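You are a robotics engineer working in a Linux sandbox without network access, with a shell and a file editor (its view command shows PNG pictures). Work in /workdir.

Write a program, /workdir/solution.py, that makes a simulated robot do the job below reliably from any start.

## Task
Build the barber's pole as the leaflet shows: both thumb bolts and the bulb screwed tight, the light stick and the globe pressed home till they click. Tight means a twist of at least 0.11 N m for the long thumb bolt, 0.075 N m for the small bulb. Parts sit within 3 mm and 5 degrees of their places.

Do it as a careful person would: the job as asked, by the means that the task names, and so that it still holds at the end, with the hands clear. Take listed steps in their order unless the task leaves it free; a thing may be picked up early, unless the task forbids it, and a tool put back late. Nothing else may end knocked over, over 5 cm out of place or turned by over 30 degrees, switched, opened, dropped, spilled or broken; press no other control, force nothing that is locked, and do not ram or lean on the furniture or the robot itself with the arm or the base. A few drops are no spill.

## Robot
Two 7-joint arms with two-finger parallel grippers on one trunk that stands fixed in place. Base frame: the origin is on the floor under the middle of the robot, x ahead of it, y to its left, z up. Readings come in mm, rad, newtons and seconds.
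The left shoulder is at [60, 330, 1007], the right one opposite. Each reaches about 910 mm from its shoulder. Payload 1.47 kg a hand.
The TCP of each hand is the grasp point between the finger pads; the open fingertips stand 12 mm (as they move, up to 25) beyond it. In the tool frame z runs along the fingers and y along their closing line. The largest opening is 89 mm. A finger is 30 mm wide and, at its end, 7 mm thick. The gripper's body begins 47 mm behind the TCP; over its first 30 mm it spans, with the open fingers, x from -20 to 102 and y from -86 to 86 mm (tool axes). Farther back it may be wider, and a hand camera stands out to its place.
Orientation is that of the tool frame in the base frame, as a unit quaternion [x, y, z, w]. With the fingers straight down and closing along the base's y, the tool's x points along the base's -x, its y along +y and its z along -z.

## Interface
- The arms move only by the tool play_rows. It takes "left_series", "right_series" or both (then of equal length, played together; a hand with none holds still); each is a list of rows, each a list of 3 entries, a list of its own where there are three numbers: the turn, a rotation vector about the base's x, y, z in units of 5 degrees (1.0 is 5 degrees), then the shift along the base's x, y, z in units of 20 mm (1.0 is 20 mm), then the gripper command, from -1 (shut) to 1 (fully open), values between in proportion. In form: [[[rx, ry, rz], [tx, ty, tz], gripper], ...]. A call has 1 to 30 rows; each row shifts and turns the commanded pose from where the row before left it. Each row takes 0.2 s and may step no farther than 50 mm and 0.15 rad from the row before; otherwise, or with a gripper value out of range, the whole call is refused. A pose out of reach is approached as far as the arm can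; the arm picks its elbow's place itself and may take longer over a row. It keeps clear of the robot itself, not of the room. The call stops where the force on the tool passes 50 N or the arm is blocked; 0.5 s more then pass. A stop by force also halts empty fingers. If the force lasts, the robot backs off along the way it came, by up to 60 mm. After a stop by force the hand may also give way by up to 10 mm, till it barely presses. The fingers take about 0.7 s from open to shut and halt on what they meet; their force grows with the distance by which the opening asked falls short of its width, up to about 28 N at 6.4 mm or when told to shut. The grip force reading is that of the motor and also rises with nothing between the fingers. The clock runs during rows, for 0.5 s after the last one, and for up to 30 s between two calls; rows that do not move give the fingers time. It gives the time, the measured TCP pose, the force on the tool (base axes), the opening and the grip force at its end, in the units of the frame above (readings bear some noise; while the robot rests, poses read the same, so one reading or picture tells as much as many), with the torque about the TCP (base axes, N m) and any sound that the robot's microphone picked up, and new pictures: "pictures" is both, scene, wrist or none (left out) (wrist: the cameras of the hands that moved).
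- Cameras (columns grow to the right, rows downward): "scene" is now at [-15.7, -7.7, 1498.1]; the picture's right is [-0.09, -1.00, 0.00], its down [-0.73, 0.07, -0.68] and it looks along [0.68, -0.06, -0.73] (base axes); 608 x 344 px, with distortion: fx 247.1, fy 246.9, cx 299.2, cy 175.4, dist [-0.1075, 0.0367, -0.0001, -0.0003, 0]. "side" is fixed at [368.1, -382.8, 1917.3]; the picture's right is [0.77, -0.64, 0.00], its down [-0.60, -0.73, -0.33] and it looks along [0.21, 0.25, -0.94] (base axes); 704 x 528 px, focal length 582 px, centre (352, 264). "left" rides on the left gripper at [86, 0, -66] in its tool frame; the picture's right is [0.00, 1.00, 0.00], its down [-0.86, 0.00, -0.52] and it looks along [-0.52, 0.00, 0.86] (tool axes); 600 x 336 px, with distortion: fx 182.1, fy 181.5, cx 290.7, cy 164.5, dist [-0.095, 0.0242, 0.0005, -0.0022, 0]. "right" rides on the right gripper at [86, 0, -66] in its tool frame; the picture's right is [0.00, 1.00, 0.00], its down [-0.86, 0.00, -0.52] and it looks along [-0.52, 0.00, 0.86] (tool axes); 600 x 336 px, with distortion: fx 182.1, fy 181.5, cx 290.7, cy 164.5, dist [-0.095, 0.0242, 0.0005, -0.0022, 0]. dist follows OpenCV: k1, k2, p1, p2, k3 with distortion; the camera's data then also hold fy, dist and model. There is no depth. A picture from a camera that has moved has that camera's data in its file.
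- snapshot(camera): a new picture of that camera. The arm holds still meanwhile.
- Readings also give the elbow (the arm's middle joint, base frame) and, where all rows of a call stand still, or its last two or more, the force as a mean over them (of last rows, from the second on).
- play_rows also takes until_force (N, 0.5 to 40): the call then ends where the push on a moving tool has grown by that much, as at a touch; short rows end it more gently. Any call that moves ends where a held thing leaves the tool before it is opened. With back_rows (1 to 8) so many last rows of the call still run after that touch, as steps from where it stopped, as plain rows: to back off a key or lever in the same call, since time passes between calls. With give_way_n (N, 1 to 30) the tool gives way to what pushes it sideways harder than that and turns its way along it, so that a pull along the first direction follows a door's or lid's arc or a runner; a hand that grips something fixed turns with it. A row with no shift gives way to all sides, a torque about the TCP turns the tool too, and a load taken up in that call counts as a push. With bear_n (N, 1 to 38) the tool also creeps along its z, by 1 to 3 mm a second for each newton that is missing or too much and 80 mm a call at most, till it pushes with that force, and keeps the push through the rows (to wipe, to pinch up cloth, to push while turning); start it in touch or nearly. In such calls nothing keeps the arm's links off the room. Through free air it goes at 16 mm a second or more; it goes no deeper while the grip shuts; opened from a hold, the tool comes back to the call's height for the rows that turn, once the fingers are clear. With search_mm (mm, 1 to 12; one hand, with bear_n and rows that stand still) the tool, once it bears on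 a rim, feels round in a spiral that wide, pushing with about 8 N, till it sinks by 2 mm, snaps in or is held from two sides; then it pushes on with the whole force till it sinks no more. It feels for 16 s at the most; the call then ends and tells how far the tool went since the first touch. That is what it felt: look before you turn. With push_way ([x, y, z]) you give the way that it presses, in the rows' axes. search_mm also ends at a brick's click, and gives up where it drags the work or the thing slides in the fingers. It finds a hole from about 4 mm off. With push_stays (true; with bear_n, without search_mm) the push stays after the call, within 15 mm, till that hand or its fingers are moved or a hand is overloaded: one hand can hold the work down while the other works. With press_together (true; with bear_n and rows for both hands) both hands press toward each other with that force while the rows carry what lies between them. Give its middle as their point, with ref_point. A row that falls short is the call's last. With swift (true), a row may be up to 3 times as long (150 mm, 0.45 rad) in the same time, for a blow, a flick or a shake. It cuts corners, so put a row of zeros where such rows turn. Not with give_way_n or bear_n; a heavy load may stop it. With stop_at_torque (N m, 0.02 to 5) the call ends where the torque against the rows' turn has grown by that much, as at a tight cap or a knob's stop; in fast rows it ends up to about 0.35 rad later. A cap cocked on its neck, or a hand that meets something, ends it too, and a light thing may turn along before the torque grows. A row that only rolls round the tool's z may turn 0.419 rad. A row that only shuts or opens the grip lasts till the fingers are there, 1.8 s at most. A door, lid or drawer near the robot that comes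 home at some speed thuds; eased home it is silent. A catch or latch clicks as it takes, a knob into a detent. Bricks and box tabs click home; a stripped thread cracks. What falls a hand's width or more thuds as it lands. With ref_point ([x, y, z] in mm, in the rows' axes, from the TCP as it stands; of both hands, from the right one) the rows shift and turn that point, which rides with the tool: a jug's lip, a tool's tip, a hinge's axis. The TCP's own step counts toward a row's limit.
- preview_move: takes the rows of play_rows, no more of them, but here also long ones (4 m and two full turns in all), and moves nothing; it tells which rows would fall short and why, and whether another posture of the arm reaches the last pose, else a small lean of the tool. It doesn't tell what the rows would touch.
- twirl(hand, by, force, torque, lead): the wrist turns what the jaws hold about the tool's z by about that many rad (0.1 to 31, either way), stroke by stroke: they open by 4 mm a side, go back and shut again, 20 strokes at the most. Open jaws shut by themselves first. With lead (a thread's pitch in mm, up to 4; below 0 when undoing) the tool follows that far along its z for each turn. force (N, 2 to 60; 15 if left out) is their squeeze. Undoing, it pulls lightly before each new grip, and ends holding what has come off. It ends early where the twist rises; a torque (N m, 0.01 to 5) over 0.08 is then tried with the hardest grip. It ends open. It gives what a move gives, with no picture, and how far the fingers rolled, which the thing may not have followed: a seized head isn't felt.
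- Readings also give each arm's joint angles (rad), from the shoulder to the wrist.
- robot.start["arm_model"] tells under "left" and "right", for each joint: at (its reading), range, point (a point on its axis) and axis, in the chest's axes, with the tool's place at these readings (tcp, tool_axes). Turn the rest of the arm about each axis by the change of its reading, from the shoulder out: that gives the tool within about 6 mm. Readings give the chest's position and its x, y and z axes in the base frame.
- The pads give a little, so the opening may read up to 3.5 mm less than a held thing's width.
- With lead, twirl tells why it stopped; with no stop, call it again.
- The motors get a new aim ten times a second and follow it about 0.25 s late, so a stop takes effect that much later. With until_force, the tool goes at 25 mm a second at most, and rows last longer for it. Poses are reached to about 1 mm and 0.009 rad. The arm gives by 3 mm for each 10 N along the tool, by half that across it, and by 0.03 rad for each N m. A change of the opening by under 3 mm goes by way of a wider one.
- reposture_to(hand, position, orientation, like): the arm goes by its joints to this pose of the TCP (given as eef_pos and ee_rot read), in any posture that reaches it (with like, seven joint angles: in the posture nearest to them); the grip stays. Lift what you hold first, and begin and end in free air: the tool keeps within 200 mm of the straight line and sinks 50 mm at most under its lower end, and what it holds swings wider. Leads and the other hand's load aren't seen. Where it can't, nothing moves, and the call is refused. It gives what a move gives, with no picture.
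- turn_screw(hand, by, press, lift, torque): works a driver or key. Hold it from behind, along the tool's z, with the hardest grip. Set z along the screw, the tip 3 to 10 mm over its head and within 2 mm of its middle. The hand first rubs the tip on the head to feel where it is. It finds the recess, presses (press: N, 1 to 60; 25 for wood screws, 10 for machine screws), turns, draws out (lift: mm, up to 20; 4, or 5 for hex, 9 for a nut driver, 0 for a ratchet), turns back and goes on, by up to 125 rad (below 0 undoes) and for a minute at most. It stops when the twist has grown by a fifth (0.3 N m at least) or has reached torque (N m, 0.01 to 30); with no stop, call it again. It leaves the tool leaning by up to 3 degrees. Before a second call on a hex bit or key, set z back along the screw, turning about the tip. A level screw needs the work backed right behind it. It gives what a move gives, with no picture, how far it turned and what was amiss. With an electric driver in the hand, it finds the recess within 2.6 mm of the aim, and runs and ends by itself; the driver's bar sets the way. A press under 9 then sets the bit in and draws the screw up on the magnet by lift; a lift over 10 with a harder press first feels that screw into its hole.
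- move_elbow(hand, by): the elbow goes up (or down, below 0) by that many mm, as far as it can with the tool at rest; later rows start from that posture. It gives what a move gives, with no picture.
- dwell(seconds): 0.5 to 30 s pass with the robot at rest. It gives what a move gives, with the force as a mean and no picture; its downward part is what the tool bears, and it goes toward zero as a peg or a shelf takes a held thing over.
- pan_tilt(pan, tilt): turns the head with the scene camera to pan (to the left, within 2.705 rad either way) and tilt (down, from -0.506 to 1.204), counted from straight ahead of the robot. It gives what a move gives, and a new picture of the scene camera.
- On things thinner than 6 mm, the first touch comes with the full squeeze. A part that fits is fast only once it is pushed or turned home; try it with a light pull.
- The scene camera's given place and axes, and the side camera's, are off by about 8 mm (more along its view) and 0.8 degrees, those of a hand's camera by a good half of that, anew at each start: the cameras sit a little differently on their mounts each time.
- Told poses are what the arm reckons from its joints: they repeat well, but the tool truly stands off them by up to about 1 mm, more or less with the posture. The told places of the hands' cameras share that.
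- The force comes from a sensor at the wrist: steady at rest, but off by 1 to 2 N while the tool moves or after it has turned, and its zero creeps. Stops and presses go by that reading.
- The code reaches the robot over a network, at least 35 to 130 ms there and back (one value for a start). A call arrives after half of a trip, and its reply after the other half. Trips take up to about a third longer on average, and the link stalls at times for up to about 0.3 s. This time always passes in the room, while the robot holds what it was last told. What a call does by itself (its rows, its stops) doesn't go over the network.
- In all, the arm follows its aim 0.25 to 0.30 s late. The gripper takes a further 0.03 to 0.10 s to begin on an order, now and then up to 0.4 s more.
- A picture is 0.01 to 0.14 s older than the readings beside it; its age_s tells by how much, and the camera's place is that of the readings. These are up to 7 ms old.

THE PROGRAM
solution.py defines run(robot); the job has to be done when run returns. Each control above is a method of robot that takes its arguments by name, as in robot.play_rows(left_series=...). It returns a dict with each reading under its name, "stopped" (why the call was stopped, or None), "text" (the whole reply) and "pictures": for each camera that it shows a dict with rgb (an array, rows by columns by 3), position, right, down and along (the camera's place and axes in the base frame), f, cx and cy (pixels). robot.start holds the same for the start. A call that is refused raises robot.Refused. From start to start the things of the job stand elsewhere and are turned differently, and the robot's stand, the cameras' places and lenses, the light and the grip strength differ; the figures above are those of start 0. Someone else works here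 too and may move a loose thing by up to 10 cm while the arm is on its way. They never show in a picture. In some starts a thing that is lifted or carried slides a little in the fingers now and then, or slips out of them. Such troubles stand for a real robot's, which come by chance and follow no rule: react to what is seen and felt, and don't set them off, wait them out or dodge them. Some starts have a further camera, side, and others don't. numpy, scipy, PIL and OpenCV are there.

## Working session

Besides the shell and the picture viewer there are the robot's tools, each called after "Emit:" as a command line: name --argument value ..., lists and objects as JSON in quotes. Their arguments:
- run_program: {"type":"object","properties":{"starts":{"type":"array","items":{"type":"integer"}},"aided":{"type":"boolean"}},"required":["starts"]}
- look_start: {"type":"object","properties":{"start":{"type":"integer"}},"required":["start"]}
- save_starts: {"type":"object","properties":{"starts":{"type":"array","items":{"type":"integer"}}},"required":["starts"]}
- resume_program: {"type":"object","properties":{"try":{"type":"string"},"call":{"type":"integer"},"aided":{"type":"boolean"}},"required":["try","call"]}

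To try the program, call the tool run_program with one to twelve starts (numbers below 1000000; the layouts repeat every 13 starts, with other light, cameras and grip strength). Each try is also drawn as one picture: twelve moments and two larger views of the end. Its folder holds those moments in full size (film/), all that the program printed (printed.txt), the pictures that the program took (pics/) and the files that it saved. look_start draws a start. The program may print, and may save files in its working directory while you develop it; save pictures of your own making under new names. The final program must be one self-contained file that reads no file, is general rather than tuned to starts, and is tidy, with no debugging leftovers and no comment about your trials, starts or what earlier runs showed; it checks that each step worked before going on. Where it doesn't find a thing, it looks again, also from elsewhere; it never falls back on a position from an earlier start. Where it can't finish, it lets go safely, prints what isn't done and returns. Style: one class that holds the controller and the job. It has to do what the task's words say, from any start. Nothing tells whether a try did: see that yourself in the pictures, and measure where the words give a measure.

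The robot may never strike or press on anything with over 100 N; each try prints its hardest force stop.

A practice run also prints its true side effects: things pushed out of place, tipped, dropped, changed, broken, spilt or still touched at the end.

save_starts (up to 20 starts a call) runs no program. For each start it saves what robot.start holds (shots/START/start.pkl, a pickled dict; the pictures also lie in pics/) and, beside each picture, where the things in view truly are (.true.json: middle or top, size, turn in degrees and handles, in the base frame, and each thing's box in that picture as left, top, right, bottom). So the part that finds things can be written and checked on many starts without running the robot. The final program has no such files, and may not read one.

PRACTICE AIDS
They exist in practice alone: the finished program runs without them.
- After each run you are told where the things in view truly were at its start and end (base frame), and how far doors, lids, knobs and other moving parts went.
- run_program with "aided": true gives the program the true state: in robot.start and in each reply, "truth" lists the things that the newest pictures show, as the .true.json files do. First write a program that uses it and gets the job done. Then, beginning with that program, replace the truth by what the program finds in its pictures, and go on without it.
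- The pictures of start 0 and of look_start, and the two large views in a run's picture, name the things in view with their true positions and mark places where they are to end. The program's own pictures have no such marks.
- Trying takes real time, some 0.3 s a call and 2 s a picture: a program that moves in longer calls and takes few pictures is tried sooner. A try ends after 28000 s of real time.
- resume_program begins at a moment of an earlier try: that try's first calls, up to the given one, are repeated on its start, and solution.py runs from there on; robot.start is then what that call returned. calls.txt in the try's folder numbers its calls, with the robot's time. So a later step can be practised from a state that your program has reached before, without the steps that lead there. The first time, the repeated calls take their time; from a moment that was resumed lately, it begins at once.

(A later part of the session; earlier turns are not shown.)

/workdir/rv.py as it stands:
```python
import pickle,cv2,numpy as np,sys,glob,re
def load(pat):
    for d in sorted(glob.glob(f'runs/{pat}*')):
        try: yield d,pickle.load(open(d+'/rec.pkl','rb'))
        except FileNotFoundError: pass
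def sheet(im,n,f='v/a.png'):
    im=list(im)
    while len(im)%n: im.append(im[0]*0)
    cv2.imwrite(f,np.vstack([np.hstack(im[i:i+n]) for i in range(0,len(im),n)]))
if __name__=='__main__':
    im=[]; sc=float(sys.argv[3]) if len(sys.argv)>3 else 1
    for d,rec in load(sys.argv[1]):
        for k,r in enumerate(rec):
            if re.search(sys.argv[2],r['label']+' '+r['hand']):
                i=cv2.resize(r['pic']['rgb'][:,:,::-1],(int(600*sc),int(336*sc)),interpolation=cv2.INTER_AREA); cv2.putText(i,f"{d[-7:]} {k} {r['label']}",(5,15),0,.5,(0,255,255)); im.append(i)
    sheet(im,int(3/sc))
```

```bash
cd /workdir && cat m/50_job.py
```

```text
    def relocate(self, name):
        """Look for a part that is not where it was, first nearby and then all over the table."""
        last = np.r_[self.things.pop(name)[0][:2], self.table]
        back = -turn(UP, self.bearing(self.nearest_hand(last), last))
        views = [view for x, y in ((130, 0), (30, 70), (30, -70))
                 for view in self.look_from(last + back @ (x, y, 0) + (self.cruise_height() - self.table + 90) * UP)]
        for chart in (lambda: self.chart(views, [last - 220, last + 220]), self.survey):
            score, pose = self.scan(chart(), name, self.standing(name, 0))
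            if score > 0.36:
                self.things[name] = pose
                return
        raise RuntimeError(f'the {name} is not to be seen')

    # ---------------------------------------------------------------- choosing a grasp

    @staticmethod
    def grasp(name, yaw, lean):
        """The tool's pose in the part's own axes, with the part's axis through the middle of the pads."""
        step, axes = STEPS[name], tool_axes(yaw, lean)
        overhang = 17 * abs(axes[2, 2]) + 15 * abs(axes[2, 0]) + 1
        return max(step.hold, step.low + overhang) * UP - (fingertip(step.width) - 17) * axes[:, 2], axes

    def seat(self, name, height=None):
        """The part's pose on the pole, or over that with its foot at this height on the base."""
        x, y, z = STEPS[name].seat
        return self.by_base(x, y, height or z), self.things['base'][1]

    def lookout(self, name, over):
        """From the tool's pose over the mouth: a pose further back, from which the camera sees the mouth."""
        way = over[1][:, 2] * (1, 1, 0)
        return moved(over, 22 * UP - (45 + STEPS[name].opening / 4) * way / norm(way))

    def plan(self, name):
        """The hand, lean and yaws with which the part is best taken and fitted."""
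        step, part = STEPS[name], self.things[name]
        obstacles = self.obstacles(but=name)
        high = max(self.cruise_height(), self.headroom(part[0], self.seat(name)[0]) + 25 + max(step.hold, 35))

        def rated(hand, pose, gap, *more):
            askew = abs(wrap(heading(pose[1][:, 2]) - self.bearing(hand, pose[0]))) * norm(pose[1][:2, 2])
            if askew > 50 or abs(pose[1][2, 1]) > 0.15:
                return None
            room = min(self.clearance(each, gap, obstacles) for each in (pose, *more))
            return ((askew / 20) ** 2 + max(0, 14 - room) / 3, (pose, raised(pose, high))) if room > 0.5 else None

        options = []
        leans = [-22, -16, -12, 60, 65] if name == 'plate' else range(10, 60, 5)
        for hand, lean in product(HANDS, leans):
            far = max(self.distance(hand, part[0]), self.distance(hand, self.seat(name)[0]))
            if far > 950 or not self.mount[hand].any():
                continue
            takes, puts = {}, {}
            for yaw in [180 * (lean < 0)] if name == 'plate' else range(0, 360, 10):
                grasp = self.grasp(name, yaw, lean)
                takes[yaw] = rated(hand, chain(part, grasp), step.opening)
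                puts[yaw] = rated(hand, chain(self.seat(name, step.seat[2] + step.fall), grasp), step.width + 4,
                                  self.lookout(name, chain(self.seat(name, step.mouth), grasp)))
            cost = abs(lean - step.lean) / 8 + (far + self.distance(hand, part[0])) / 200
            options += [(cost + takes[take][0] + puts[put][0], hand, lean, take, put, takes[take][1], puts[put][1])
                        for take, put in product(takes, puts)
                        if takes[take] and puts[put] and (name != 'crown' or (take - put) % 180 == 0)]
        reached = {}
        for _, hand, lean, take, put, *ends in sorted(options, key=lambda option: option[0]):
            for poses in ends:
                if id(poses) not in reached:
                    reached[id(poses)] = self.reaches(hand, *poses)
            if all(reached[id(poses)] for poses in ends):
                return SimpleNamespace(hand=hand, take=self.grasp(name, take, lean), put=self.grasp(name, put, lean))
        raise RuntimeError(f'there is no way to take the {name}')

    # ---------------------------------------------------------------- taking a part

    def sight(self, name, reach):
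        """Measure a part where it stands, from a new picture."""
        view, shape, pose = self.look(), shape_of(name), self.things[name]
        turns = 3 * (name in ('crown', 'plate'))
        pose, score = self.search([view], shape, pose, grid(x=(reach, 1), y=(reach, 1), c=(turns, 3)),
                                  grid(x=(1, 0.5), y=(1, 0.5), c=(turns, 1)))
        self.note('sight', name, score, pose)
        if score < 0.3:
            raise LookupError(f'the {name} is not where it was')
        tilt = 0.5 * (name in RACKED)
        self.things[name] = self.refine([view], shape, pose, (1, 1, 0, tilt, tilt, turns), pivot=height_of(name))
        return self.things[name]

    def take(self, name, plan):
        step = STEPS[name]

        def grasp():
            place, axes = self.things[name]
            level = turn(UP, heading(axes[:, 0]))
            return chain((place + step.hold * (axes[:, 2] - UP), level), plan.take)

        self.travel(plan.hand, moved(grasp(), 55 * UP))
        self.grip(max(step.opening, 60))
        self.move(moved(grasp(), 55 * UP))
        self.sight(name, 12)
        self.grip(step.opening)
        self.move(moved(grasp(), 30 * UP))
        seen = self.things[name][0]
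        if not self.move(grasp(), pace=5, until_force=4) or norm(self.sight(name, 6)[0] - seen) > 4:
            raise LookupError(f'the {name} is not between the fingers')
        self.grip(0)
        if abs(self.gap() + 1.5 - step.width) > 4.5:
            self.grip(step.opening)
            raise LookupError(f'the fingers did not close on the {name}')
        pose = relative(self.tool(), self.things.pop(name))
        self.held = SimpleNamespace(name=name, pose=moved(pose, -chain(pose, (step.hold * UP, UP))[0][1] * Y), bias=0.0)
        self.check_hold()
        self.held.bias = relative(pose, self.held.pose)[0][2]
        self.held.pose = moved(self.held.pose, -self.held.bias * self.held.pose[1][:, 2])
        self.shift((75 if name in RACKED else 30) * UP, pace=8)

    def check_hold(self):
        """Measure how the part sits in the fingers, from a new picture. Gives that view."""
        view, name = self.look(), self.held.name
        shape, turns = shape_of(name), 2 * (name in ('crown', 'plate'))
        pose = moved(self.load(), self.held.bias * self.load()[1][:, 2])
        pose, score = self.search([view], shape, pose, grid(x=(3, 0.5), y=(3, 0.5), z=(6, 2)))
        pose = self.refine([view], shape, pose, (1, 1, 2, 0.5, 0.5, turns), pivot=height_of(name))
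        self.note('hold', name, score, pose)
        self.held.pose = relative(self.tool(), moved(pose, -self.held.bias * pose[1][:, 2]))
        return view

    # ---------------------------------------------------------------- fitting a part

    def sight_pole(self, view, behind=()):
        """Measure where the pole stands now."""
        pose, score = self.search([view], self.pole(), self.things['base'], grid(x=(9, 1), y=(9, 1)),
                                  grid(x=(1, 0.5), y=(1, 0.5), c=(6, 1.5)), behind=behind)
        self.note('pole', 'base', score, pose, self.pole(), behind)
        self.things['base'] = self.refine([view], self.pole(), pose, (1, 1, 0, 0, 0, 1), behind)

    def aim(self, name):
        """The tool's pose that holds the part's foot just at its mouth, from a picture of both."""
        step = STEPS[name]
        view = self.check_hold()
        behind = shape_of(name, *relative(self.things['base'], self.load())[0])[:2]
        self.sight_pole(view, behind)
        reach = 50 if name == 'crown' else 5
        mouth = [solid for solid in self.pole()
                 if abs(solid[4] - step.mouth) < 11 and norm(np.subtract(solid[1:3], step.seat[:2])) < reach]
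        frame = self.refine([view], mouth, self.things['base'], (0.6, 0.6, 0, 0, 0, name == 'crown'), self.pole() + behind)
        self.note('mouth', 'base', 0, frame, mouth, self.pole() + behind)
        target = chain(frame, (np.r_[step.seat[:2], step.mouth], np.eye(3)))
        axes = self.load()[1]
        swing = np.degrees(np.cross(axes[:, 2], UP))
        if name in ('crown', 'plate'):
            swing[2] = wrap(heading(target[1][:, 0]) - heading(axes[:, 0]), 180)
        axes = turn(swing, 1) @ self.tool()[1]
        return target[0] - axes @ self.held.pose[0], axes

    def carry(self, name, plan):
        goal = self.lookout(name, chain(self.seat(name, STEPS[name].mouth), plan.put))
        high = self.headroom(self.tool()[0], goal[0]) + 25 + max(norm(self.held.pose[0]), 25)
        self.rise(high)
        self.move(raised(goal, high))
        self.move(goal)

    def foot_height(self):
        return self.load()[0][2] - self.things['base'][0][2]

    def lower(self, depth, force=3, **options):
        """Lower the held part till it touches. Gives how far it went."""
        before = self.foot_height()
        while self.shift(-min(depth - (before - self.foot_height()), 110) * UP, pace=4, until_force=force, **options):
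            if before - self.foot_height() > depth - 2:
                break
        return before - self.foot_height()

    def feel_in(self, name, over):
        """Bring the part down from over its mouth; where it catches, try a little to each side."""
        step = STEPS[name]
        home = step.seat[2] + step.fall
        beyond = 0 if step.fall else 3
        self.move(moved(over, 20 * UP))
        for height in (14, 9, 4):
            self.shift((over[0] + height * UP - self.tool()[0]) * (0.5, 0.5, 1))
        self.lower(self.foot_height() - home + beyond)
        for _ in range(4):
            if step.fall and home + 8 < self.foot_height() < step.mouth - 5:
                self.lower(self.foot_height() - home, 4, give_way_n=1)
            if self.foot_height() < home + (8 if step.fall else 3):
                return True
            place, caught = self.tool()[0], self.foot_height()
            yaw = heading(over[1][:, 2])
            for radius, angle in [(1.1, a) for a in (0, 180, 60, 240, 120, 300)] + [(2.2, a) for a in range(0, 360, 36)]:
                self.shift(2.5 * UP)
                self.shift((place + radius * turn(UP, yaw + angle) @ X - self.tool()[0]) * (1, 1, 0))
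                self.lower(self.foot_height() - home + beyond)
                if self.foot_height() < caught - 2:
                    break
            else:
                return False
        return self.foot_height() < home + (8 if step.fall else 3)

    def press_home(self):
        """Press harder and harder till the part clicks."""
        for force in (6, 10, 15, 20, 26):
            if 'snap' in self.sounds or 'click' in self.sounds:
                return True
            self.shift(-12 * UP, pace=1, until_force=force)
        return 'snap' in self.sounds or 'click' in self.sounds

    def let_go(self):
        name, self.held = self.held.name, None
        self.grip(STEPS[name].width + 4)
        self.shift(45 * UP, pace=8)

    def fit(self, name):
        """Take one part to its place on the pole."""
        plan = self.plan(name)
        self.take(name, plan)
        self.carry(name, plan)
        for _ in range(3):
            over = self.aim(name)
            self.sounds = ''
            if self.feel_in(name, over) and (name not in CLICKING or self.press_home()):
                self.let_go()
                self.fitted[name] = STEPS[name].seat
                return
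            self.rise(over[0][2] + 22, pace=8)
            self.move(self.lookout(name, over))
        raise RuntimeError(f'the {name} does not go into its place')

    # ---------------------------------------------------------------- screwing

    def roll(self, degrees, gap):
        """Set the fingers, then turn about the tool's own axis; clockwise from above is positive."""
        self.jaws[self.hand] = gap
        count = int(abs(degrees) // 23) + 1
        self.play([self.row()] + [self.row(swing=self.tool()[1][:, 2] * degrees / count)] * count)

    def twist(self, axis):
        """The torque against a clockwise turn about the upright line through axis."""
        lever = np.cross(self.tool()[0] - axis, self.now[f'{self.hand}_force']) / 1000
        return self.now[f'{self.hand}_torque'][2] + lever[2]

    def screw(self, name):
        """Spin the part down with a light grip that slips at the end, then tighten it with a hard one."""
        thread, width = THREADS[name], STEPS[name].width
        tips = self.fitted[name][2] + thread.tips
        hand = self.nearest_hand(self.seat(name)[0])

        def station(axis, lean):
            axes = tool_axes(self.bearing(hand, axis), lean)
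            return axis + 6 * UP - (fingertip(width) - 6) * axes[:, 2], axes

        axis = self.seat(name, tips)[0]
        lean = next((lean for lean in range(20) if self.reaches(hand, moved(station(axis, lean), 12 * UP))), 20)
        above = moved(station(axis, 30), 55 * UP)
        self.travel(hand, above)
        self.grip(width + 26)
        self.move(above)
        view = self.look()
        self.sight_pole(view)
        head = shape_of(name, *self.fitted[name])[1:]
        frame, score = self.search([view], head, self.things['base'], grid(x=(3, 0.5), y=(3, 0.5)))
        self.note('head', 'base', score, frame, head)
        axis = chain(frame, (np.r_[self.fitted[name][:2], tips], UP))[0]
        self.grip(width + 10)
        self.move(moved(station(axis, lean), 20 * UP))
        self.move(station(axis, lean), pace=8)
        for degrees in (-90, -47):
            self.jaws[hand] = width - 2.5
            self.play([self.row()] * 4, give_way_n=1)
            self.roll(degrees, width + 8)
        strokes = int(thread.turns * 360 / 274) + 1
        for _ in range(5):
            for stroke in range(strokes):
                self.roll(274, width - 3)
                self.roll(-274 if stroke < strokes - 1 else -155, width + 8)
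            slack = self.twist(axis)
            self.grip(0)
            turned = 0
            while turned < 24 and self.twist(axis) - slack < 1.45 * thread.tight:
                self.shift((0, 0, 0), -2 * UP)
                turned += 2
            if self.twist(axis) - slack > 1.2 * thread.tight:
                break
            self.roll(-119 - turned, width + 8)
            strokes = 1
        else:
            self.grip(width + 8)
            raise RuntimeError(f'the {name} does not come tight')
        self.grip(width + 8)
        self.shift(20 * UP, pace=8)
        self.move(above)
        self.fitted[name] = np.subtract(self.fitted[name], thread.sink * UP)
        self.tightened.append(name)

    # ---------------------------------------------------------------- the job

    def build(self):
        self.find_everything()
        for name in STEPS:
            for _ in range(5):
                try:
                    self.fit(name)
                    break
                except LookupError as trouble:
                    print(trouble)
                    self.relocate(name)
            else:
                raise RuntimeError(f'the {name} could not be taken')
            if name in THREADS and name != 'bolt 1':
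                for part in THREADS:
                    if part in self.fitted and part not in self.tightened:
                        self.screw(part)
        self.park()

    def note(self, *a): pass


def run(robot):
    PoleBuilder(robot).build()
```

```bash
cd /workdir && cat m/40_survey.py dev.py; cat lg.sh ed.py
```

```text
    # ---------------------------------------------------------------- finding things on the table

    @staticmethod
    def chart(views, corners):
        """A map of the table that takes in these corners, to be filled from these views."""
        spans = zip(np.min(corners, 0)[:2], np.max(corners, 0)[:2])
        knots = np.dstack(np.meshgrid(*(np.arange(*span, 4 * CELL) for span in spans)))
        return SimpleNamespace(views=views, layers={}, knots=knots, cells=cv2.resize(knots, None, fx=4, fy=4))

    def flatten(self, chart, view, z):
        """A view as if all of it lay at height z, and how much each cell of that counts."""
        points = np.dstack([chart.knots, np.full(chart.knots.shape[:2], z)])
        sight = self.camera(view)[0] - points
        pixels, steep = (cv2.resize(np.float32(table), None, fx=4, fy=4)
                         for table in (self.project(view, points), (sight[..., 2] / norm(sight)).clip(0) ** 4))
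        return sample(view.image, pixels), sample(view.free, pixels) * steep

    def layer(self, chart, z):
        """The edges on which the views agree at height z."""
        if z not in chart.layers:
            total, weight = 0.0, 0.15
            for view in chart.views:
                image, counts = self.flatten(chart, view, z)
                total, weight = total + slopes_and_grain(image)[1] * counts[..., None], weight + counts[..., None]
            chart.layers[z] = np.float32(total / weight)
        return chart.layers[z]

    def tint(self, views, name, pose):
        """How well the colour at this pose suits the thing, from 0 to 1."""
        if name not in TINTS:
            return 1.0
        radius, height, *hue, brightness = TINTS[name]
        circle = np.array([turn(UP, angle) @ X for angle in range(0, 360, 20)])
        spots = pose[0] + (radius * circle + height * UP) @ pose[1].T
        around = pose[0] + (1.7 * max(solid[5] for solid in SHAPES[name]) + 15) * circle
        colours = []
        for view in views:
            inner, outer = self.project(view, np.array([[spots], [around]]))
            if sample(view.free, inner).min() > 0.9:
                colours.append(np.log(sample(view.image, inner)[0].mean(0) + 0.03)
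                               - np.log(np.percentile(sample(view.image, outer)[0], 60, axis=0) + 0.03))
        if not colours:
            return 0.0
        red, green, blue = np.median([colour - colour[1] * np.array([1, 0, 1]) for colour in colours], axis=0)
        off = norm((red, blue) - np.outer(np.linspace(0.6, 1.7, 12), hue)).min() / (0.05 + 0.3 * norm(hue))
        return float(np.exp(-0.5 * (off ** 2 + (max(0, abs(green - brightness) - 0.3) / 0.5) ** 2)))

    def scan(self, chart, name, stances):
        """The best score and pose of a thing on a chart. A stance is (height of its foot over the table, axes)."""
        shape = shape_of(name)
        if name == 'rack':
            shape += [solid for part, spot in RACKED.items() for solid in shape_of(part, *spot)]
        best = np.zeros(chart.cells.shape[:2], np.float32)
        which = np.zeros(best.shape, int)
        for number, (height, axes) in enumerate(stances):
            points, ways = (part @ axes.T for part in outline(shape, 5000 * axes[2], pitch=0.0005))
            points, ways = points[abs(ways[:, 2]) < 0.5], ways[abs(ways[:, 2]) < 0.5]
            spots = (points[:, :2] / CELL).round().astype(int)
            reach = np.abs(spots).max()
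            levels = self.table + 5 * ((points[:, 2] + height) / 5).round()
            score = 0.0
            for z in np.unique(levels):
                kernel = np.zeros((2 * reach + 1, 2 * reach + 1, 2), np.float32)
                np.add.at(kernel, tuple(spots[levels == z, ::-1].T + reach), -doubled(ways[levels == z]) / len(points))
                score += sum(cv2.filter2D(self.layer(chart, z)[..., k], -1, kernel[..., k]) for k in (0, 1))
            which[score > best] = number
            best = np.maximum(best, score)
        for x, y, _, radius in self.obstacles(but=name):
            best[norm(chart.cells - (x, y)) < radius + 5] = 0
        found = []
        for _ in range(8):
            cell = np.unravel_index(best.argmax(), best.shape)
            height, axes = stances[which[cell]]
            place = np.r_[chart.cells[cell], self.table + height]
            views = sorted(chart.views, key=lambda view: norm(view.told[0] - place))[:6]
            steps = flat_steps(axes, grid(x=(3, 1.5), y=(3, 1.5), c=(4 * (len(stances) > 1), 2)))
            pose, score = self.search(views, shape, (place, axes), steps)
            found.append((score * self.tint(views, name, pose), pose))
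            best[norm(chart.cells - place[:2]) < 25] = 0
        return max(found, key=lambda item: item[0])

    @staticmethod
    def standing(name, yaw):
        """The stances of an upright thing whose back is roughly toward yaw."""
        yaws = np.arange(-90, 90, 5) if name in ('base', 'rack', 'crown') else [0]
        return [(0.0, turn(UP, yaw + more)) for more in yaws]

    def find_clutter(self, chart):
        """Other coloured things on the table, such as another job's board, count as tall obstacles."""
        total, weight = 0.0, 0.05
        for view in chart.views:
            image, counts = self.flatten(chart, view, self.table + 10)
            warmth = np.log((image[..., 0] + 0.05) / (image[..., 2] + 0.05))
            if (counts > 0.3).any():
                total, weight = total + counts * (warmth - np.median(warmth[counts > 0.3]) > 0.2), weight + counts
        warm = np.float32(total / weight > 0.3)
        warm[self.in_base_axes(chart.cells)[..., 0] > 90] = 0
        for x, y, _, radius in self.obstacles():
            warm[norm(chart.cells - (x, y)) < radius + 30] = 0
        warm = cv2.dilate(cv2.blur(warm, (41, 41)), np.ones((9, 9))) > 0.55
        self.clutter = [(x, y, self.table + 170, 20) for x, y in chart.cells[::8, ::8][warm[::8, ::8]]]

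    def in_base_axes(self, spots):
        place, axes = self.things['base']
        return (spots - place[:2]) @ axes[:2, :2]

    def by_base(self, *offset):
        place, axes = self.things['base']
        return place + axes @ offset

    def find_base(self):
        for rise, yaw in ((0, 0), (80, -35), (80, 35)):
            found = []
            for self.hand in HANDS:
                self.rise(self.table + 320)
                self.grip(FULLY_OPEN)
                self.swing_to((self.arms[self.hand].shoulder + (450, 0, 80 + rise), tool_axes(yaw, 25)))
                chart = self.chart([self.look()], self.tool()[0] + [(-300, -500, 0), (450, 500, 0)])
                found.append(self.scan(chart, 'base', self.standing('base', 0)))
            score, pose = max(found, key=lambda item: item[0])
            if score > 0.25:
                self.things['base'] = pose
                views = self.look_from(pose[0] + (-80, 0, 370)) + self.look_from(pose[0] + (0, 0, 370))
                chart = self.chart(views, [pose[0] - 120, pose[0] + 120])
                score, self.things['base'] = self.scan(chart, 'base', self.standing('base', 0)) if views else (0, pose)
                if score > 0.15:
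                    return
        raise RuntimeError('the base is not to be seen')

    def survey(self, height=360, ahead=0):
        """A chart of the table around the base."""
        spots = [(0, -330), (-130, -280), (-10, -150), (-130, -80), (-130, 80), (-10, 150), (-130, 280), (0, 380)]
        eyes = [self.by_base(x + ahead, y, height) for x, y in spots]
        eyes.sort(key=lambda eye: self.nearest_hand(eye) != self.hand)
        views = [view for eye in eyes for view in self.look_from(eye)]
        return self.chart(views, [self.by_base(x, y, 0) for x in (-230, 300) for y in (-560, 660)])

    def find_everything(self):
        """Find the base, learn from it how the cameras sit, and map the parts."""
        self.find_base()
        hands = [hand for hand in HANDS if self.distance(hand, self.things['base'][0]) < 820]
        views = {}
        for hand in sorted(hands, key=lambda hand: hand != self.hand):
            views[hand] = [view for roll in (-70, 0, 70)
                           for view in self.look_from(self.by_base(-20, 0, 320), hand, roll=roll, lean=22)]
            views[hand] += self.look_from(self.by_base(0, 0, 330), hand, lean=50)
            self.things['base'] = self.fit_mount(hand, views[hand], self.things['base'], 1.0)
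        for height, ahead in ((360, 0), (420, 50), (340, -40)):
            chart = self.survey(height, ahead)
            for name in [name for name in TINTS if name not in self.things]:
                score, pose = self.scan(chart, name, self.standing(name, heading(self.things['base'][1][:, 0])))
                if score > 0.33:
                    self.things[name] = pose
                if name == 'rack':
                    self.find_clutter(chart)
            if len(self.things) == len(TINTS):
                break
        else:
            raise RuntimeError('not to be seen: ' + ', '.join(name for name in TINTS if name not in self.things))
        for name, spot in RACKED.items():
            self.things[name] = chain(self.things['rack'], (np.array(spot), np.eye(3)))
        for hand in sorted(hands, key=lambda hand: hand != self.hand):
            for yaw, lean in ((-45, 31), (45, 31), (0, 31), (0, 55)):
                views[hand] += (self.look_from(self.by_base(0, 0, 210), hand, yaw, lean=lean)
                                or self.look_from(self.by_base(0, 0, 260), hand, yaw, lean=lean))
            self.things['base'] = self.fit_mount(hand, views[hand], self.things['base'], 5.0)
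        self.table = self.things['base'][0][2]


import pickle,time,traceback
np.set_printoptions(precision=1,suppress=True,linewidth=200)
NAMES={'base':'pole base','ring':'drive ring','stick':'light stick','drum':'striped drum','bush':'top bush','tube':'clear tube','collar':'brass collar','pillar':'hollow pillar','crown':'pole crown','bolt':'long thumb bolt','bulb':'small bulb','globe':'white globe','plate':'name plate'}
class Dev(PoleBuilder):
    def __init__(s,robot):
        s.f=open('log.txt','w'); s.rec=[]; s.n=0; s.notes=[]; s.truth=[]; s.last={}; s.states={}; s.cur=''; s.pecks={}
        super().__init__(robot)
    def log(s,*a): print(f"[{s.n} {s.now['t']:.0f}]",*a,file=s.f,flush=True)
    def tr(s,name,p):
        T=[t for t in s.truth if t['name']==NAMES.get(name.split()[0])]
        if not T: return ''
        t=min(T,key=lambda t:norm(np.array(t['centre'][:2])-p[:2]))
        return f"T{np.r_[t['centre'][:2],t['foot_top_z'][0]]-p} y{t['yaw']+90:.0f} t{t['tilt']}"
    def watch(s,o):
        if 'truth' not in o: return
        s.truth=o['truth']
        for t in s.truth:
            if t['name'] in('hollow pillar','long thumb bolt') or t['name'] not in NAMES.values(): continue
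            c=np.array(t['centre']); l=s.last.get(t['name']); s.last[t['name']]=c
            if l is not None and norm(c-l)>2.5 and not (s.held and NAMES[s.held.name.split()[0]]==t['name']): s.log('  MOVED',t['name'],l,c,'tilt',t['tilt'],'tcp',s.tool()[0])
    def call(s,control,**k):
        s.n+=1; held=s.held
        try: super().call(control,**k)
        except s.robot.Refused as e: s.log('REFUSED',control,e); raise
        finally:
            o=s.now; h=s.hand; s.watch(o)
            if o.get('heard'): s.log('  HEARD',o['heard'])
            if 'until_force' in k: s.pecks[s.cur]=s.pecks.get(s.cur,0)+1
            s.log('   .',h[0],control[:4],{a:b for a,b in k.items() if a in('until_force','give_way_n')} or '',s.tool()[0],'F',np.array(o[h+'_force']),'Tz',o[h+'_torque'][2],'gap',s.gap(),o[h+'_finger_force'],'j3',o[h+'_joint angles'][2],f"foot {relative(s.things['base'],s.load())[0]} {s.tr(s.held.name,s.load()[0])}" if s.held else '',('STOP '+o['stopped'][:14 if 'until_force' in k else 150]) if o['stopped'] else '')
    def look(s):
        s.n+=1; o=s.robot.snapshot(camera=s.hand); s.watch(o); p=o['pictures'][s.hand]
        s.rec.append(dict(label=f'{s.n} {s.cur}',hand=s.hand,pose=s.tool(),gap=s.gap(),pic=p,truth=s.truth,mount=s.mount[s.hand].copy(),notes=[]))
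        return s.prepare(s.hand,p,s.tool(),s.gap())
    def note(s,tag,name,score,pose,shape=None,behind=()):
        s.log(tag,name,f'{score:.2f}',pose[0],'tilt',np.degrees(pose[1][:2,2]),f'yaw {heading(pose[1][:,0]):.1f}',s.tr(name,pose[0]))
        s.rec[-1]['notes'].append((tag,name,score,pose,shape or shape_of(name),behind))
    def scan(s,chart,name,st):
        t=time.time(); r=super().scan(chart,name,st); s.log('scan',name,f'{r[0]:.2f}',r[1][0],r[1][1][:,2],f'yaw {heading(r[1][1][:,0]):.0f}',s.tr(name,r[1][0]),f'{time.time()-t:.1f}s'); return r
    def fit_mount(s,h,V,*a):
        r=super().fit_mount(h,V,*a); s.log('mount',h,len(V),s.mount[h],r[0],f'{heading(r[1][:,0]):.1f}'); return r
    def save(s,key):
        s.states[key]=(s.n,pickle.dumps({k:getattr(s,k) for k in('mount','jaws','hand','table','things','clutter','fitted','tightened')}))
    def plan(s,name):
        s.cur=name; s.save(name); t=time.time(); r=super().plan(name); s.log('PLAN',name,r.hand,f'lean {np.degrees(np.arccos(-r.put[1][2,2])):.0f}',f"take {heading((s.things[name][1]@r.take[1])[:,2]):.0f} put {heading(r.put[1][:,2]):.0f} {time.time()-t:.1f}s clutter {len(s.clutter)}"); return r
    def screw(s,name):
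        s.cur='screw '+name; s.save(s.cur); s.log('SCREW',name); super().screw(name)
def run(robot):
    b=Dev(robot)
    try: b.build(); print('done',{k:v for k,v in b.pecks.items() if v>3})
    except Exception as e: traceback.print_exc(file=b.f); print('FAILED',b.cur,repr(e)[:150])
    b.f.close(); pickle.dump(b.rec,open('rec.pkl','wb')); pickle.dump(b.states,open('states.pkl','wb'))
#!/bin/bash
# lg.sh RUN : main lines
grep -v '   \. ' runs/$1*/log.txt | cut -c1-170
def sub(f,*pairs):
    s=open(f).read()
    for a,b in pairs:
        assert a in s,a
        s=s.replace(a,b)
    open(f,'w').write(s)
def between(f,a,b,new):
    s=open(f).read(); i=s.index(a); j=s.index(b,i+1) if b else len(s)
    open(f,'w').write(s[:i]+new+s[j:])
```

```bash
cd /workdir && cat off.py t7.py nv.py; ls runs; ls runs/020_start5; du -sh runs; df -h . | tail -1
```

```text
import glob,time,sys
from rv import *
exec(compile(''.join(open(f).read() for f in sorted(glob.glob('m/*.py'))),'main','exec'))
np.set_printoptions(precision=2,suppress=True,linewidth=200)
def blank():
    b=PoleBuilder.__new__(PoleBuilder); b.mount={h:np.zeros(6) for h in HANDS}; return b
def mkview(b,r,margin=3):
    v=b.prepare(r['hand'],r['pic'],r['pose'],r['gap']); v.rgb=r['pic']['rgb'].astype('float32'); v.label=r['label']; v.tool=r['pose']; return v
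def things(rec):
    T={}
    for r in rec[:9]:
        for t in r['truth']: T.setdefault((t['name'],round(t['centre'][0]/9),round(t['centre'][1]/9)),t)
    T=list(T.values())
    if not any(t['name']=='pole base' for t in T): T.append(dict(name='pole base',centre=[700,[t for t in T if t['name']=='pop screen'][0]['centre'][1]-536,769],yaw=-90,foot_top_z=[740,798]))
    return T
def tpose(t): return np.r_[t['centre'][:2],t['foot_top_z'][0]].astype(float),turn(UP,t['yaw']+90)
def draw(b,v,shape,pose,n=360,behind=(),rad=None,text=''):
    P,_,_=b.visible(v,shape,pose,behind); u=b.project(v,pose[0]+P@pose[1].T) if len(P) else np.array([[300.,168]]); c=(u.min(0)+u.max(0))/2; rad=rad or int(np.ptp(u,axis=0).max()/2+10)
    i=cv2.getRectSubPix(v.rgb[:,:,::-1].copy(),(2*rad,2*rad),tuple(map(float,c))); i=cv2.resize((255*(i.clip(0,255)/255.)**.75).astype('uint8'),(n,n),interpolation=cv2.INTER_CUBIC)
    for q in (u-c)*n/2/rad+(n-1)/2: cv2.circle(i,tuple((q*16).round().astype(int)),14,(0,255,0),-1,cv2.LINE_AA,4)
    cv2.putText(i,text,(3,12),0,.42,(0,255,255))
    return i
def rims(items,shape,behind=()):
    """items: (b,view,pose)"""
    G={}
    for b,v,pose in items:
        P,U,N,W=b.edge_marks(v,shape,pose,behind)
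        if not len(P): continue
        eye=(b.camera(v)[0]-pose[0])@pose[1]; f=lambda Q:b.project(v,pose[0]+Q@pose[1].T)
        for i,s in enumerate(shape):
            for j,(Q,T) in enumerate(solid_edges(s,eye,.01)):
                k=norm(P[:,None]-Q).min(1)<1e-6
                if not k.any(): continue
                out=(P[k]-(s[1],s[2],0))*(1,1,0)
                if s[0]=='box': out=out-np.outer(out@T[0],T[0])
                out/=norm(out)[:,None]; u=f(P[k])
                G.setdefault((i,min(j,2+bool(s[6])) if s[0]!='box' else j),[]).append(np.c_[((U[k]-u)*N[k]).sum(1),((f(P[k]+out)-u)*N[k]).sum(1),((f(P[k]+UP)-u)*N[k]).sum(1),W[k]])
    for (i,j),g in sorted(G.items()):
        g=np.vstack(g); x=np.zeros(2); r=0
        for _ in range(8):
            w=g[:,3]/np.sqrt(1+((g[:,0]-g[:,1:3]@x)/.6)**2); A=g[:,1:3]*w[:,None]; x=np.linalg.solve(A.T@A+np.eye(2)*.5,A.T@(g[:,0]*w))
            w1=g[:,3]**2/(1+((g[:,0]-g[:,1]*r)/.6)**2); r=(w1*g[:,0]*g[:,1]).sum()/(w1*g[:,1]**2).sum()
        print('  ',shape[i],j,'n',len(g),'dr,dz',x,'dr %.2f w %.2f mad %.2f'%(r,g[:,3].mean(),np.median(np.abs(g[:,0]-g[:,1:3]@x))))
NAMES={'ring':'drive ring','stick':'light stick','drum':'striped drum','bush':'top bush','tube':'clear tube','collar':'brass collar','pillar':'hollow pillar','crown':'pole crown','bolt':'long thumb bolt','bulb':'small bulb','globe':'white globe','plate':'name plate'}
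def data(pat='018'):
    M=pickle.load(open('mounts.pkl','rb'))
    for d,rec in load(pat):
        b=blank(); b.base={}
        for h in HANDS:
            if (d[-2:],h) in M: b.mount[h],b.base[h]=M[d[-2:],h]
        yield d[-2:],b,rec,things(rec)
BASE=SHAPES['base']
def rackpose(T):
    P=[t for t in T if t['name'] in('hollow pillar','long thumb bolt')]; A=tpose(P[0])[1]
    return np.r_[np.mean([t['centre'][:2] for t in P],0),740]-33*A[:,0],A
from off import *
# radii of held parts against truth
IT={}
for d,rec in load(sys.argv[1]):
  for r in rec:
    for tag,name,score,pose,shape,behind in r['notes']:
        if tag=='hold':
            n=name.split()[0]; b=blank(); b.mount[r['hand']]=r['mount']; v=mkview(b,r)
            t=min([t for t in r['truth'] if t['name']==NAMES[n]],key=lambda t:norm(t['centre'][:2]-pose[0][:2]))
            p=(np.array(t['centre'])-height_of(n)/2*UP,turn(UP,heading(pose[1][:,0])))
            p,sc=b.measure(v,n,p,[grid(x=(3,.5),y=(3,.5))],(1,1,0,.5,.5,1)); IT.setdefault(n,[]).append((b,v,p))
            q,sc=b.measure(v,n,p,[grid(x=(0,.5))],(1,1,5,.5,.5,1)); print(n,'%.2f %.1f;'%(sc,q[0][2]-p[0][2]),end=' ')
for n in IT: print(n); rims(IT[n],SHAPES[n])
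sheet([draw(b,v,SHAPES[n],p,300) for n in IT for b,v,p in IT[n][:2]],6)
from off import *
# nv.py RUN regex [size]
im=[]; n=int(sys.argv[3]) if len(sys.argv)>3 else 300
for d,rec in load(sys.argv[1]):
    for r in rec:
        for tag,name,score,pose,shape,behind in r['notes']:
            t=f"{d.split('start')[1]}:{r['label']} {tag} {score:.2f}"
            if re.search(sys.argv[2],t):
                b=blank(); b.mount[r['hand']]=r['mount']; im.append(draw(b,mkview(b,r),shape,pose,n,behind,text=t))
sheet(im[:(1800//n)*(1500//n)],1800//n)
003_start9
004_start4
005_start5
006_start5
007_start5
008_start5
009_start5
010_start5
011_start5
012_start5
013_start5
014_start5
015_start5
016_start5
016_start7
016_start8
016_start9
017_start13
017_start14
017_start15
017_start16
017_start17
017_start19
017_start20
017_start21
017_start22
017_start23
017_start24
017_start25
018_start13
018_start14
018_start15
018_start16
018_start17
018_start18
018_start19
018_start20
018_start21
018_start22
018_start23
018_start24
018_start25
019_start5
020_start5
calls.txt
film
film.png
log.txt
pics
printed.txt
rec.pkl
solution.py
states.pkl
909M	runs
/dev/vda        252G  2.5G   79G   3% /
```

```bash
cd /workdir && bash lg.sh 020 | grep -E 'hold|sight' | cut -c1-150 | head -70
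```

```text
[107 180] sight ring 0.86 [ 649.9 -127.8  740. ] tilt [0. 0.] yaw 0.1 T[-0.9 -1.2  0. ] y55 t0
[111 184] sight ring 0.77 [ 649.4 -127.8  740. ] tilt [0. 0.] yaw 0.1 T[-0.4 -1.2  0. ] y55 t0
[113 185] hold ring 0.73 [ 649.5 -126.7  738.4] tilt [-0.5 -0.1] yaw 0.1 T[-0.5 -1.3  1.6] y54 t0
[118 193] hold ring 0.63 [642.9  -8.4 818.1] tilt [-2.   0.1] yaw 0.4 T[-0.9 -0.6 -0.1] y65 t4
[136 214] sight stick 0.81 [ 685.7 -361.5  749. ] tilt [0. 0.] yaw 10.1 T[ 0.3 -1.5  0. ] y10 t0
[140 218] sight stick 0.53 [ 687.2 -362.6  749. ] tilt [-0.6  0.3] yaw 10.1 T[-1.2 -0.4 -0. ] y10 t0
[142 219] hold stick 0.51 [ 686.4 -362.3  743.3] tilt [-1.2  0.7] yaw 10.1 T[-0.4  0.3  5.7] y10 t1
[147 228] hold stick 0.57 [649.7 -13.4 821.9] tilt [-0.7 -1.3] yaw 40.1 T[ 4.3 -1.6  4.1] y40 t0
[199 281] sight drum 0.84 [538.4 165.7 740. ] tilt [0. 0.] yaw 0.1 T[-0.4  0.3  0. ] y24 t0
[203 285] sight drum 0.67 [538.2 165.5 740. ] tilt [0. 0.] yaw 0.1 T[-0.2  0.5  0. ] y24 t0
[205 286] hold drum 0.62 [538.  166.  739.4] tilt [-0.   0.3] yaw 0.1 T[-0.   1.   0.6] y24 t0
[210 292] hold drum 0.75 [650.6  40.1 934.3] tilt [-0.6  0.4] yaw -10.6 T[-0.6  0.9 -0.3] y14 t1
[223 316] sight bush 0.90 [553.9 320.2 740. ] tilt [0. 0.] yaw 0.1 T[0.1 0.8 0. ] y60 t0
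[227 319] sight bush 0.87 [553.9 320.3 740. ] tilt [0. 0.] yaw 0.1 T[0.1 0.7 0. ] y60 t0
[229 320] hold bush 0.86 [553.7 319.5 739.5] tilt [-0.2  0. ] yaw 0.1 T[0.3 0.5 0.5] y60 t0
[234 328] hold bush 0.78 [650.4  40.2 932.8] tilt [-0.4  0.1] yaw -30.4 T[ 0.6 -0.2  1.2] y29 t0
[252 348] sight tube 0.59 [809.4 436.8 740. ] tilt [0. 0.] yaw 0.1 T[-2.4 -0.8  0. ] y200 t0
[255 352] sight tube 0.48 [807.2 435.6 740. ] tilt [0. 0.] yaw 0.1 T[-0.2  0.4  0. ] y200 t0
[257 354] hold tube 0.59 [806.6 435.2 736.1] tilt [0.  0.4] yaw 0.1 T[-0.6  0.8  3.9] y200 t0
[262 362] hold tube 0.48 [647.5  39.6 934.5] tilt [-0.7  0.7] yaw -40.3 T[-1.5  1.4 -0.5] y160 t1
[319 426] hold tube 0.57 [647.6  41.1 933.6] tilt [ 0.  -0.2] yaw -40.5 T[-0.6 -0.1 -0.6] y160 t1
[376 490] hold tube 0.54 [647.   43.3 930.8] tilt [-0.3 -0.3] yaw -40.2 T[ 0.  -0.3  3.2] y161 t1
[389 515] sight collar 0.95 [631.4 331.7 740. ] tilt [0. 0.] yaw 0.1 T[0.6 0.3 0. ] y184 t0
[392 518] sight collar 0.94 [631.5 331.5 740. ] tilt [0. 0.] yaw 0.1 T[0.5 0.5 0. ] y184 t0
[394 520] hold collar 0.93 [631.8 330.5 739.7] tilt [0. 0.] yaw 0.1 T[0.2 0.5 0.3] y184 t0
[399 527] hold collar 0.90 [643.6  43.1 949.2] tilt [-0.1  0.1] yaw -30.8 T[ 0.4 -0.1 -0.2] y157 t0
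[419 556] sight pillar 1 0.62 [ 749.2 -350.3  749. ] tilt [0. 0.] yaw 10.1 T[-0.2 -0.7  0. ] y10 t0
[423 561] sight pillar 1 0.67 [ 750.1 -349.8  749. ] tilt [-0.4 -0.2] yaw 10.1 T[-1.1 -1.2 -0. ] y10 t0
[425 562] hold pillar 1 0.41 [ 749.5 -349.   744.2] tilt [-1.  -0.8] yaw 10.1 T[-0.5 -2.   4.8] y10 t0
[430 571] hold pillar 1 0.56 [647.1  47.1 812.9] tilt [-0.9 -0.6] yaw 20.3 T[ 0.9 -1.1  8.1] y20 t0
[442 587] sight pillar 2 0.62 [ 739.6 -299.2  749. ] tilt [0. 0.] yaw 10.1 T[-0.6 -0.8  0. ] y10 t0
[446 592] sight pillar 2 0.65 [ 738.6 -300.4  749. ] tilt [0.3 0.5] yaw 10.1 T[ 0.4  0.4 -0. ] y10 t0
[448 593] hold pillar 2 0.62 [ 736.8 -301.2  744.3] tilt [0.3 0.3] yaw 10.1 T[2.2 1.2 4.7] y10 t0
[453 601] hold pillar 2 0.76 [649.2 -42.9 823. ] tilt [-0.1  0.2] yaw -19.8 T[-0.2 -0.1 -2. ] y-20 t0
[509 654] hold pillar 2 0.81 [646.  -43.3 808.2] tilt [ 0.8 -0.3] yaw -19.7 T[ 2.  -0.7  4.8] y-20 t1
[534 684] sight crown 0.63 [670.5 188.2 740. ] tilt [0. 0.] yaw 57.1 T[-0.5 -0.2  0. ] y237 t0
[537 687] sight crown 0.64 [670.1 188.1 740. ] tilt [0. 0.] yaw 57.1 T[-0.1 -0.1  0. ] y237 t0
[539 688] hold crown 0.68 [669.9 188.1 740. ] tilt [ 0.3 -0.3] yaw 57.0 T[ 0.1 -0.1 -0. ] y237 t0
[544 695] hold crown 0.67 [661.5  56.6 947.5] tilt [-0.6 -0.6] yaw -0.1 T[ 0.5 -0.6  0.5] y180 t0
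[557 712] sight bolt 1 0.42 [ 729.  -248.2  749. ] tilt [0. 0.] yaw 10.1 T[ 1.  -0.8  0. ] y10 t0
[561 716] sight bolt 1 0.36 [ 728.7 -249.4  749. ] tilt [0.2 0.4] yaw 10.1 T[ 1.3  0.4 -0. ] y10 t0
[563 718] hold bolt 1 0.30 [ 725.8 -248.3  741.9] tilt [0.5 0.4] yaw 10.1 T[4.2 0.3 7.1] y10 t1
[568 726] hold bolt 1 0.54 [660.3  16.9 951.3] tilt [-0.8  0.8] yaw 29.8 T[-0.3  2.1  6.7] y30 t1
[587 753] sight bolt 2 0.49 [ 719.8 -196.   749. ] tilt [0. 0.] yaw 10.1 T[ 1.2 -2.   0. ] y10 t0
[591 757] sight bolt 2 0.54 [ 719.5 -196.1  749. ] tilt [ 0.5 -0.1] yaw 10.1 T[ 1.5 -1.9 -0. ] y10 t0
[593 758] hold bolt 2 0.45 [ 718.2 -196.4  744.2] tilt [0.6 0.4] yaw 10.1 T[ 2.8 -0.6  4.8] y10 t1
[598 765] hold bolt 2 0.69 [655.1 -60.5 946.2] tilt [-0.   0.5] yaw 29.8 T[-0.1 -0.5 -5.2] y29 t1
[672 922] sight bulb 0.87 [559.4 -31.8 740. ] tilt [0. 0.] yaw 0.1 T[-0.4 -2.2  0. ] y82 t0
[676 926] sight bulb 0.69 [560.4 -32.4 740. ] tilt [0. 0.] yaw 0.1 T[-1.4 -1.6  0. ] y82 t0
[678 927] hold bulb 0.48 [560.9 -31.  742.8] tilt [-0.4  0.1] yaw 0.1 T[-1.9 -2.  -2.8] y81 t0
[683 933] hold bulb 0.48 [653.5 -12.4 982.6] tilt [-1.2  0. ] yaw -0.5 T[-1.5 -1.6 -2.6] y81 t1
[720 996] sight globe 0.90 [861.4 -87.8 740. ] tilt [0. 0.] yaw 0.1 T[ 0.6 -2.2  0. ] y219 t0
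[723 1000] sight globe 0.78 [862.2 -88.4 740. ] tilt [0. 0.] yaw 0.1 T[-0.2 -1.6  0. ] y219 t0
[725 1002] hold globe 0.73 [862.8 -86.4 735.5] tilt [ 0.1 -0.1] yaw 0.1 T[-0.8 -2.6  4.5] y219 t0
[730 1009] hold globe 0.73 [ 647.6  -17.9 1012.9] tilt [-0.4 -0.1] yaw 10.3 T[-0.6 -1.1 -0.9] y229 t0
[786 1064] hold globe 0.82 [ 645.7  -19.  1005.6] tilt [ 0.1 -0.1] yaw 10.4 T[-0.7 -1.  -1.6] y228 t2
[842 1119] hold globe 0.82 [ 645.5  -19.4 1005.3] tilt [0.2 0.1] yaw 10.6 T[-0.5 -1.6 -2.3] y227 t2
```

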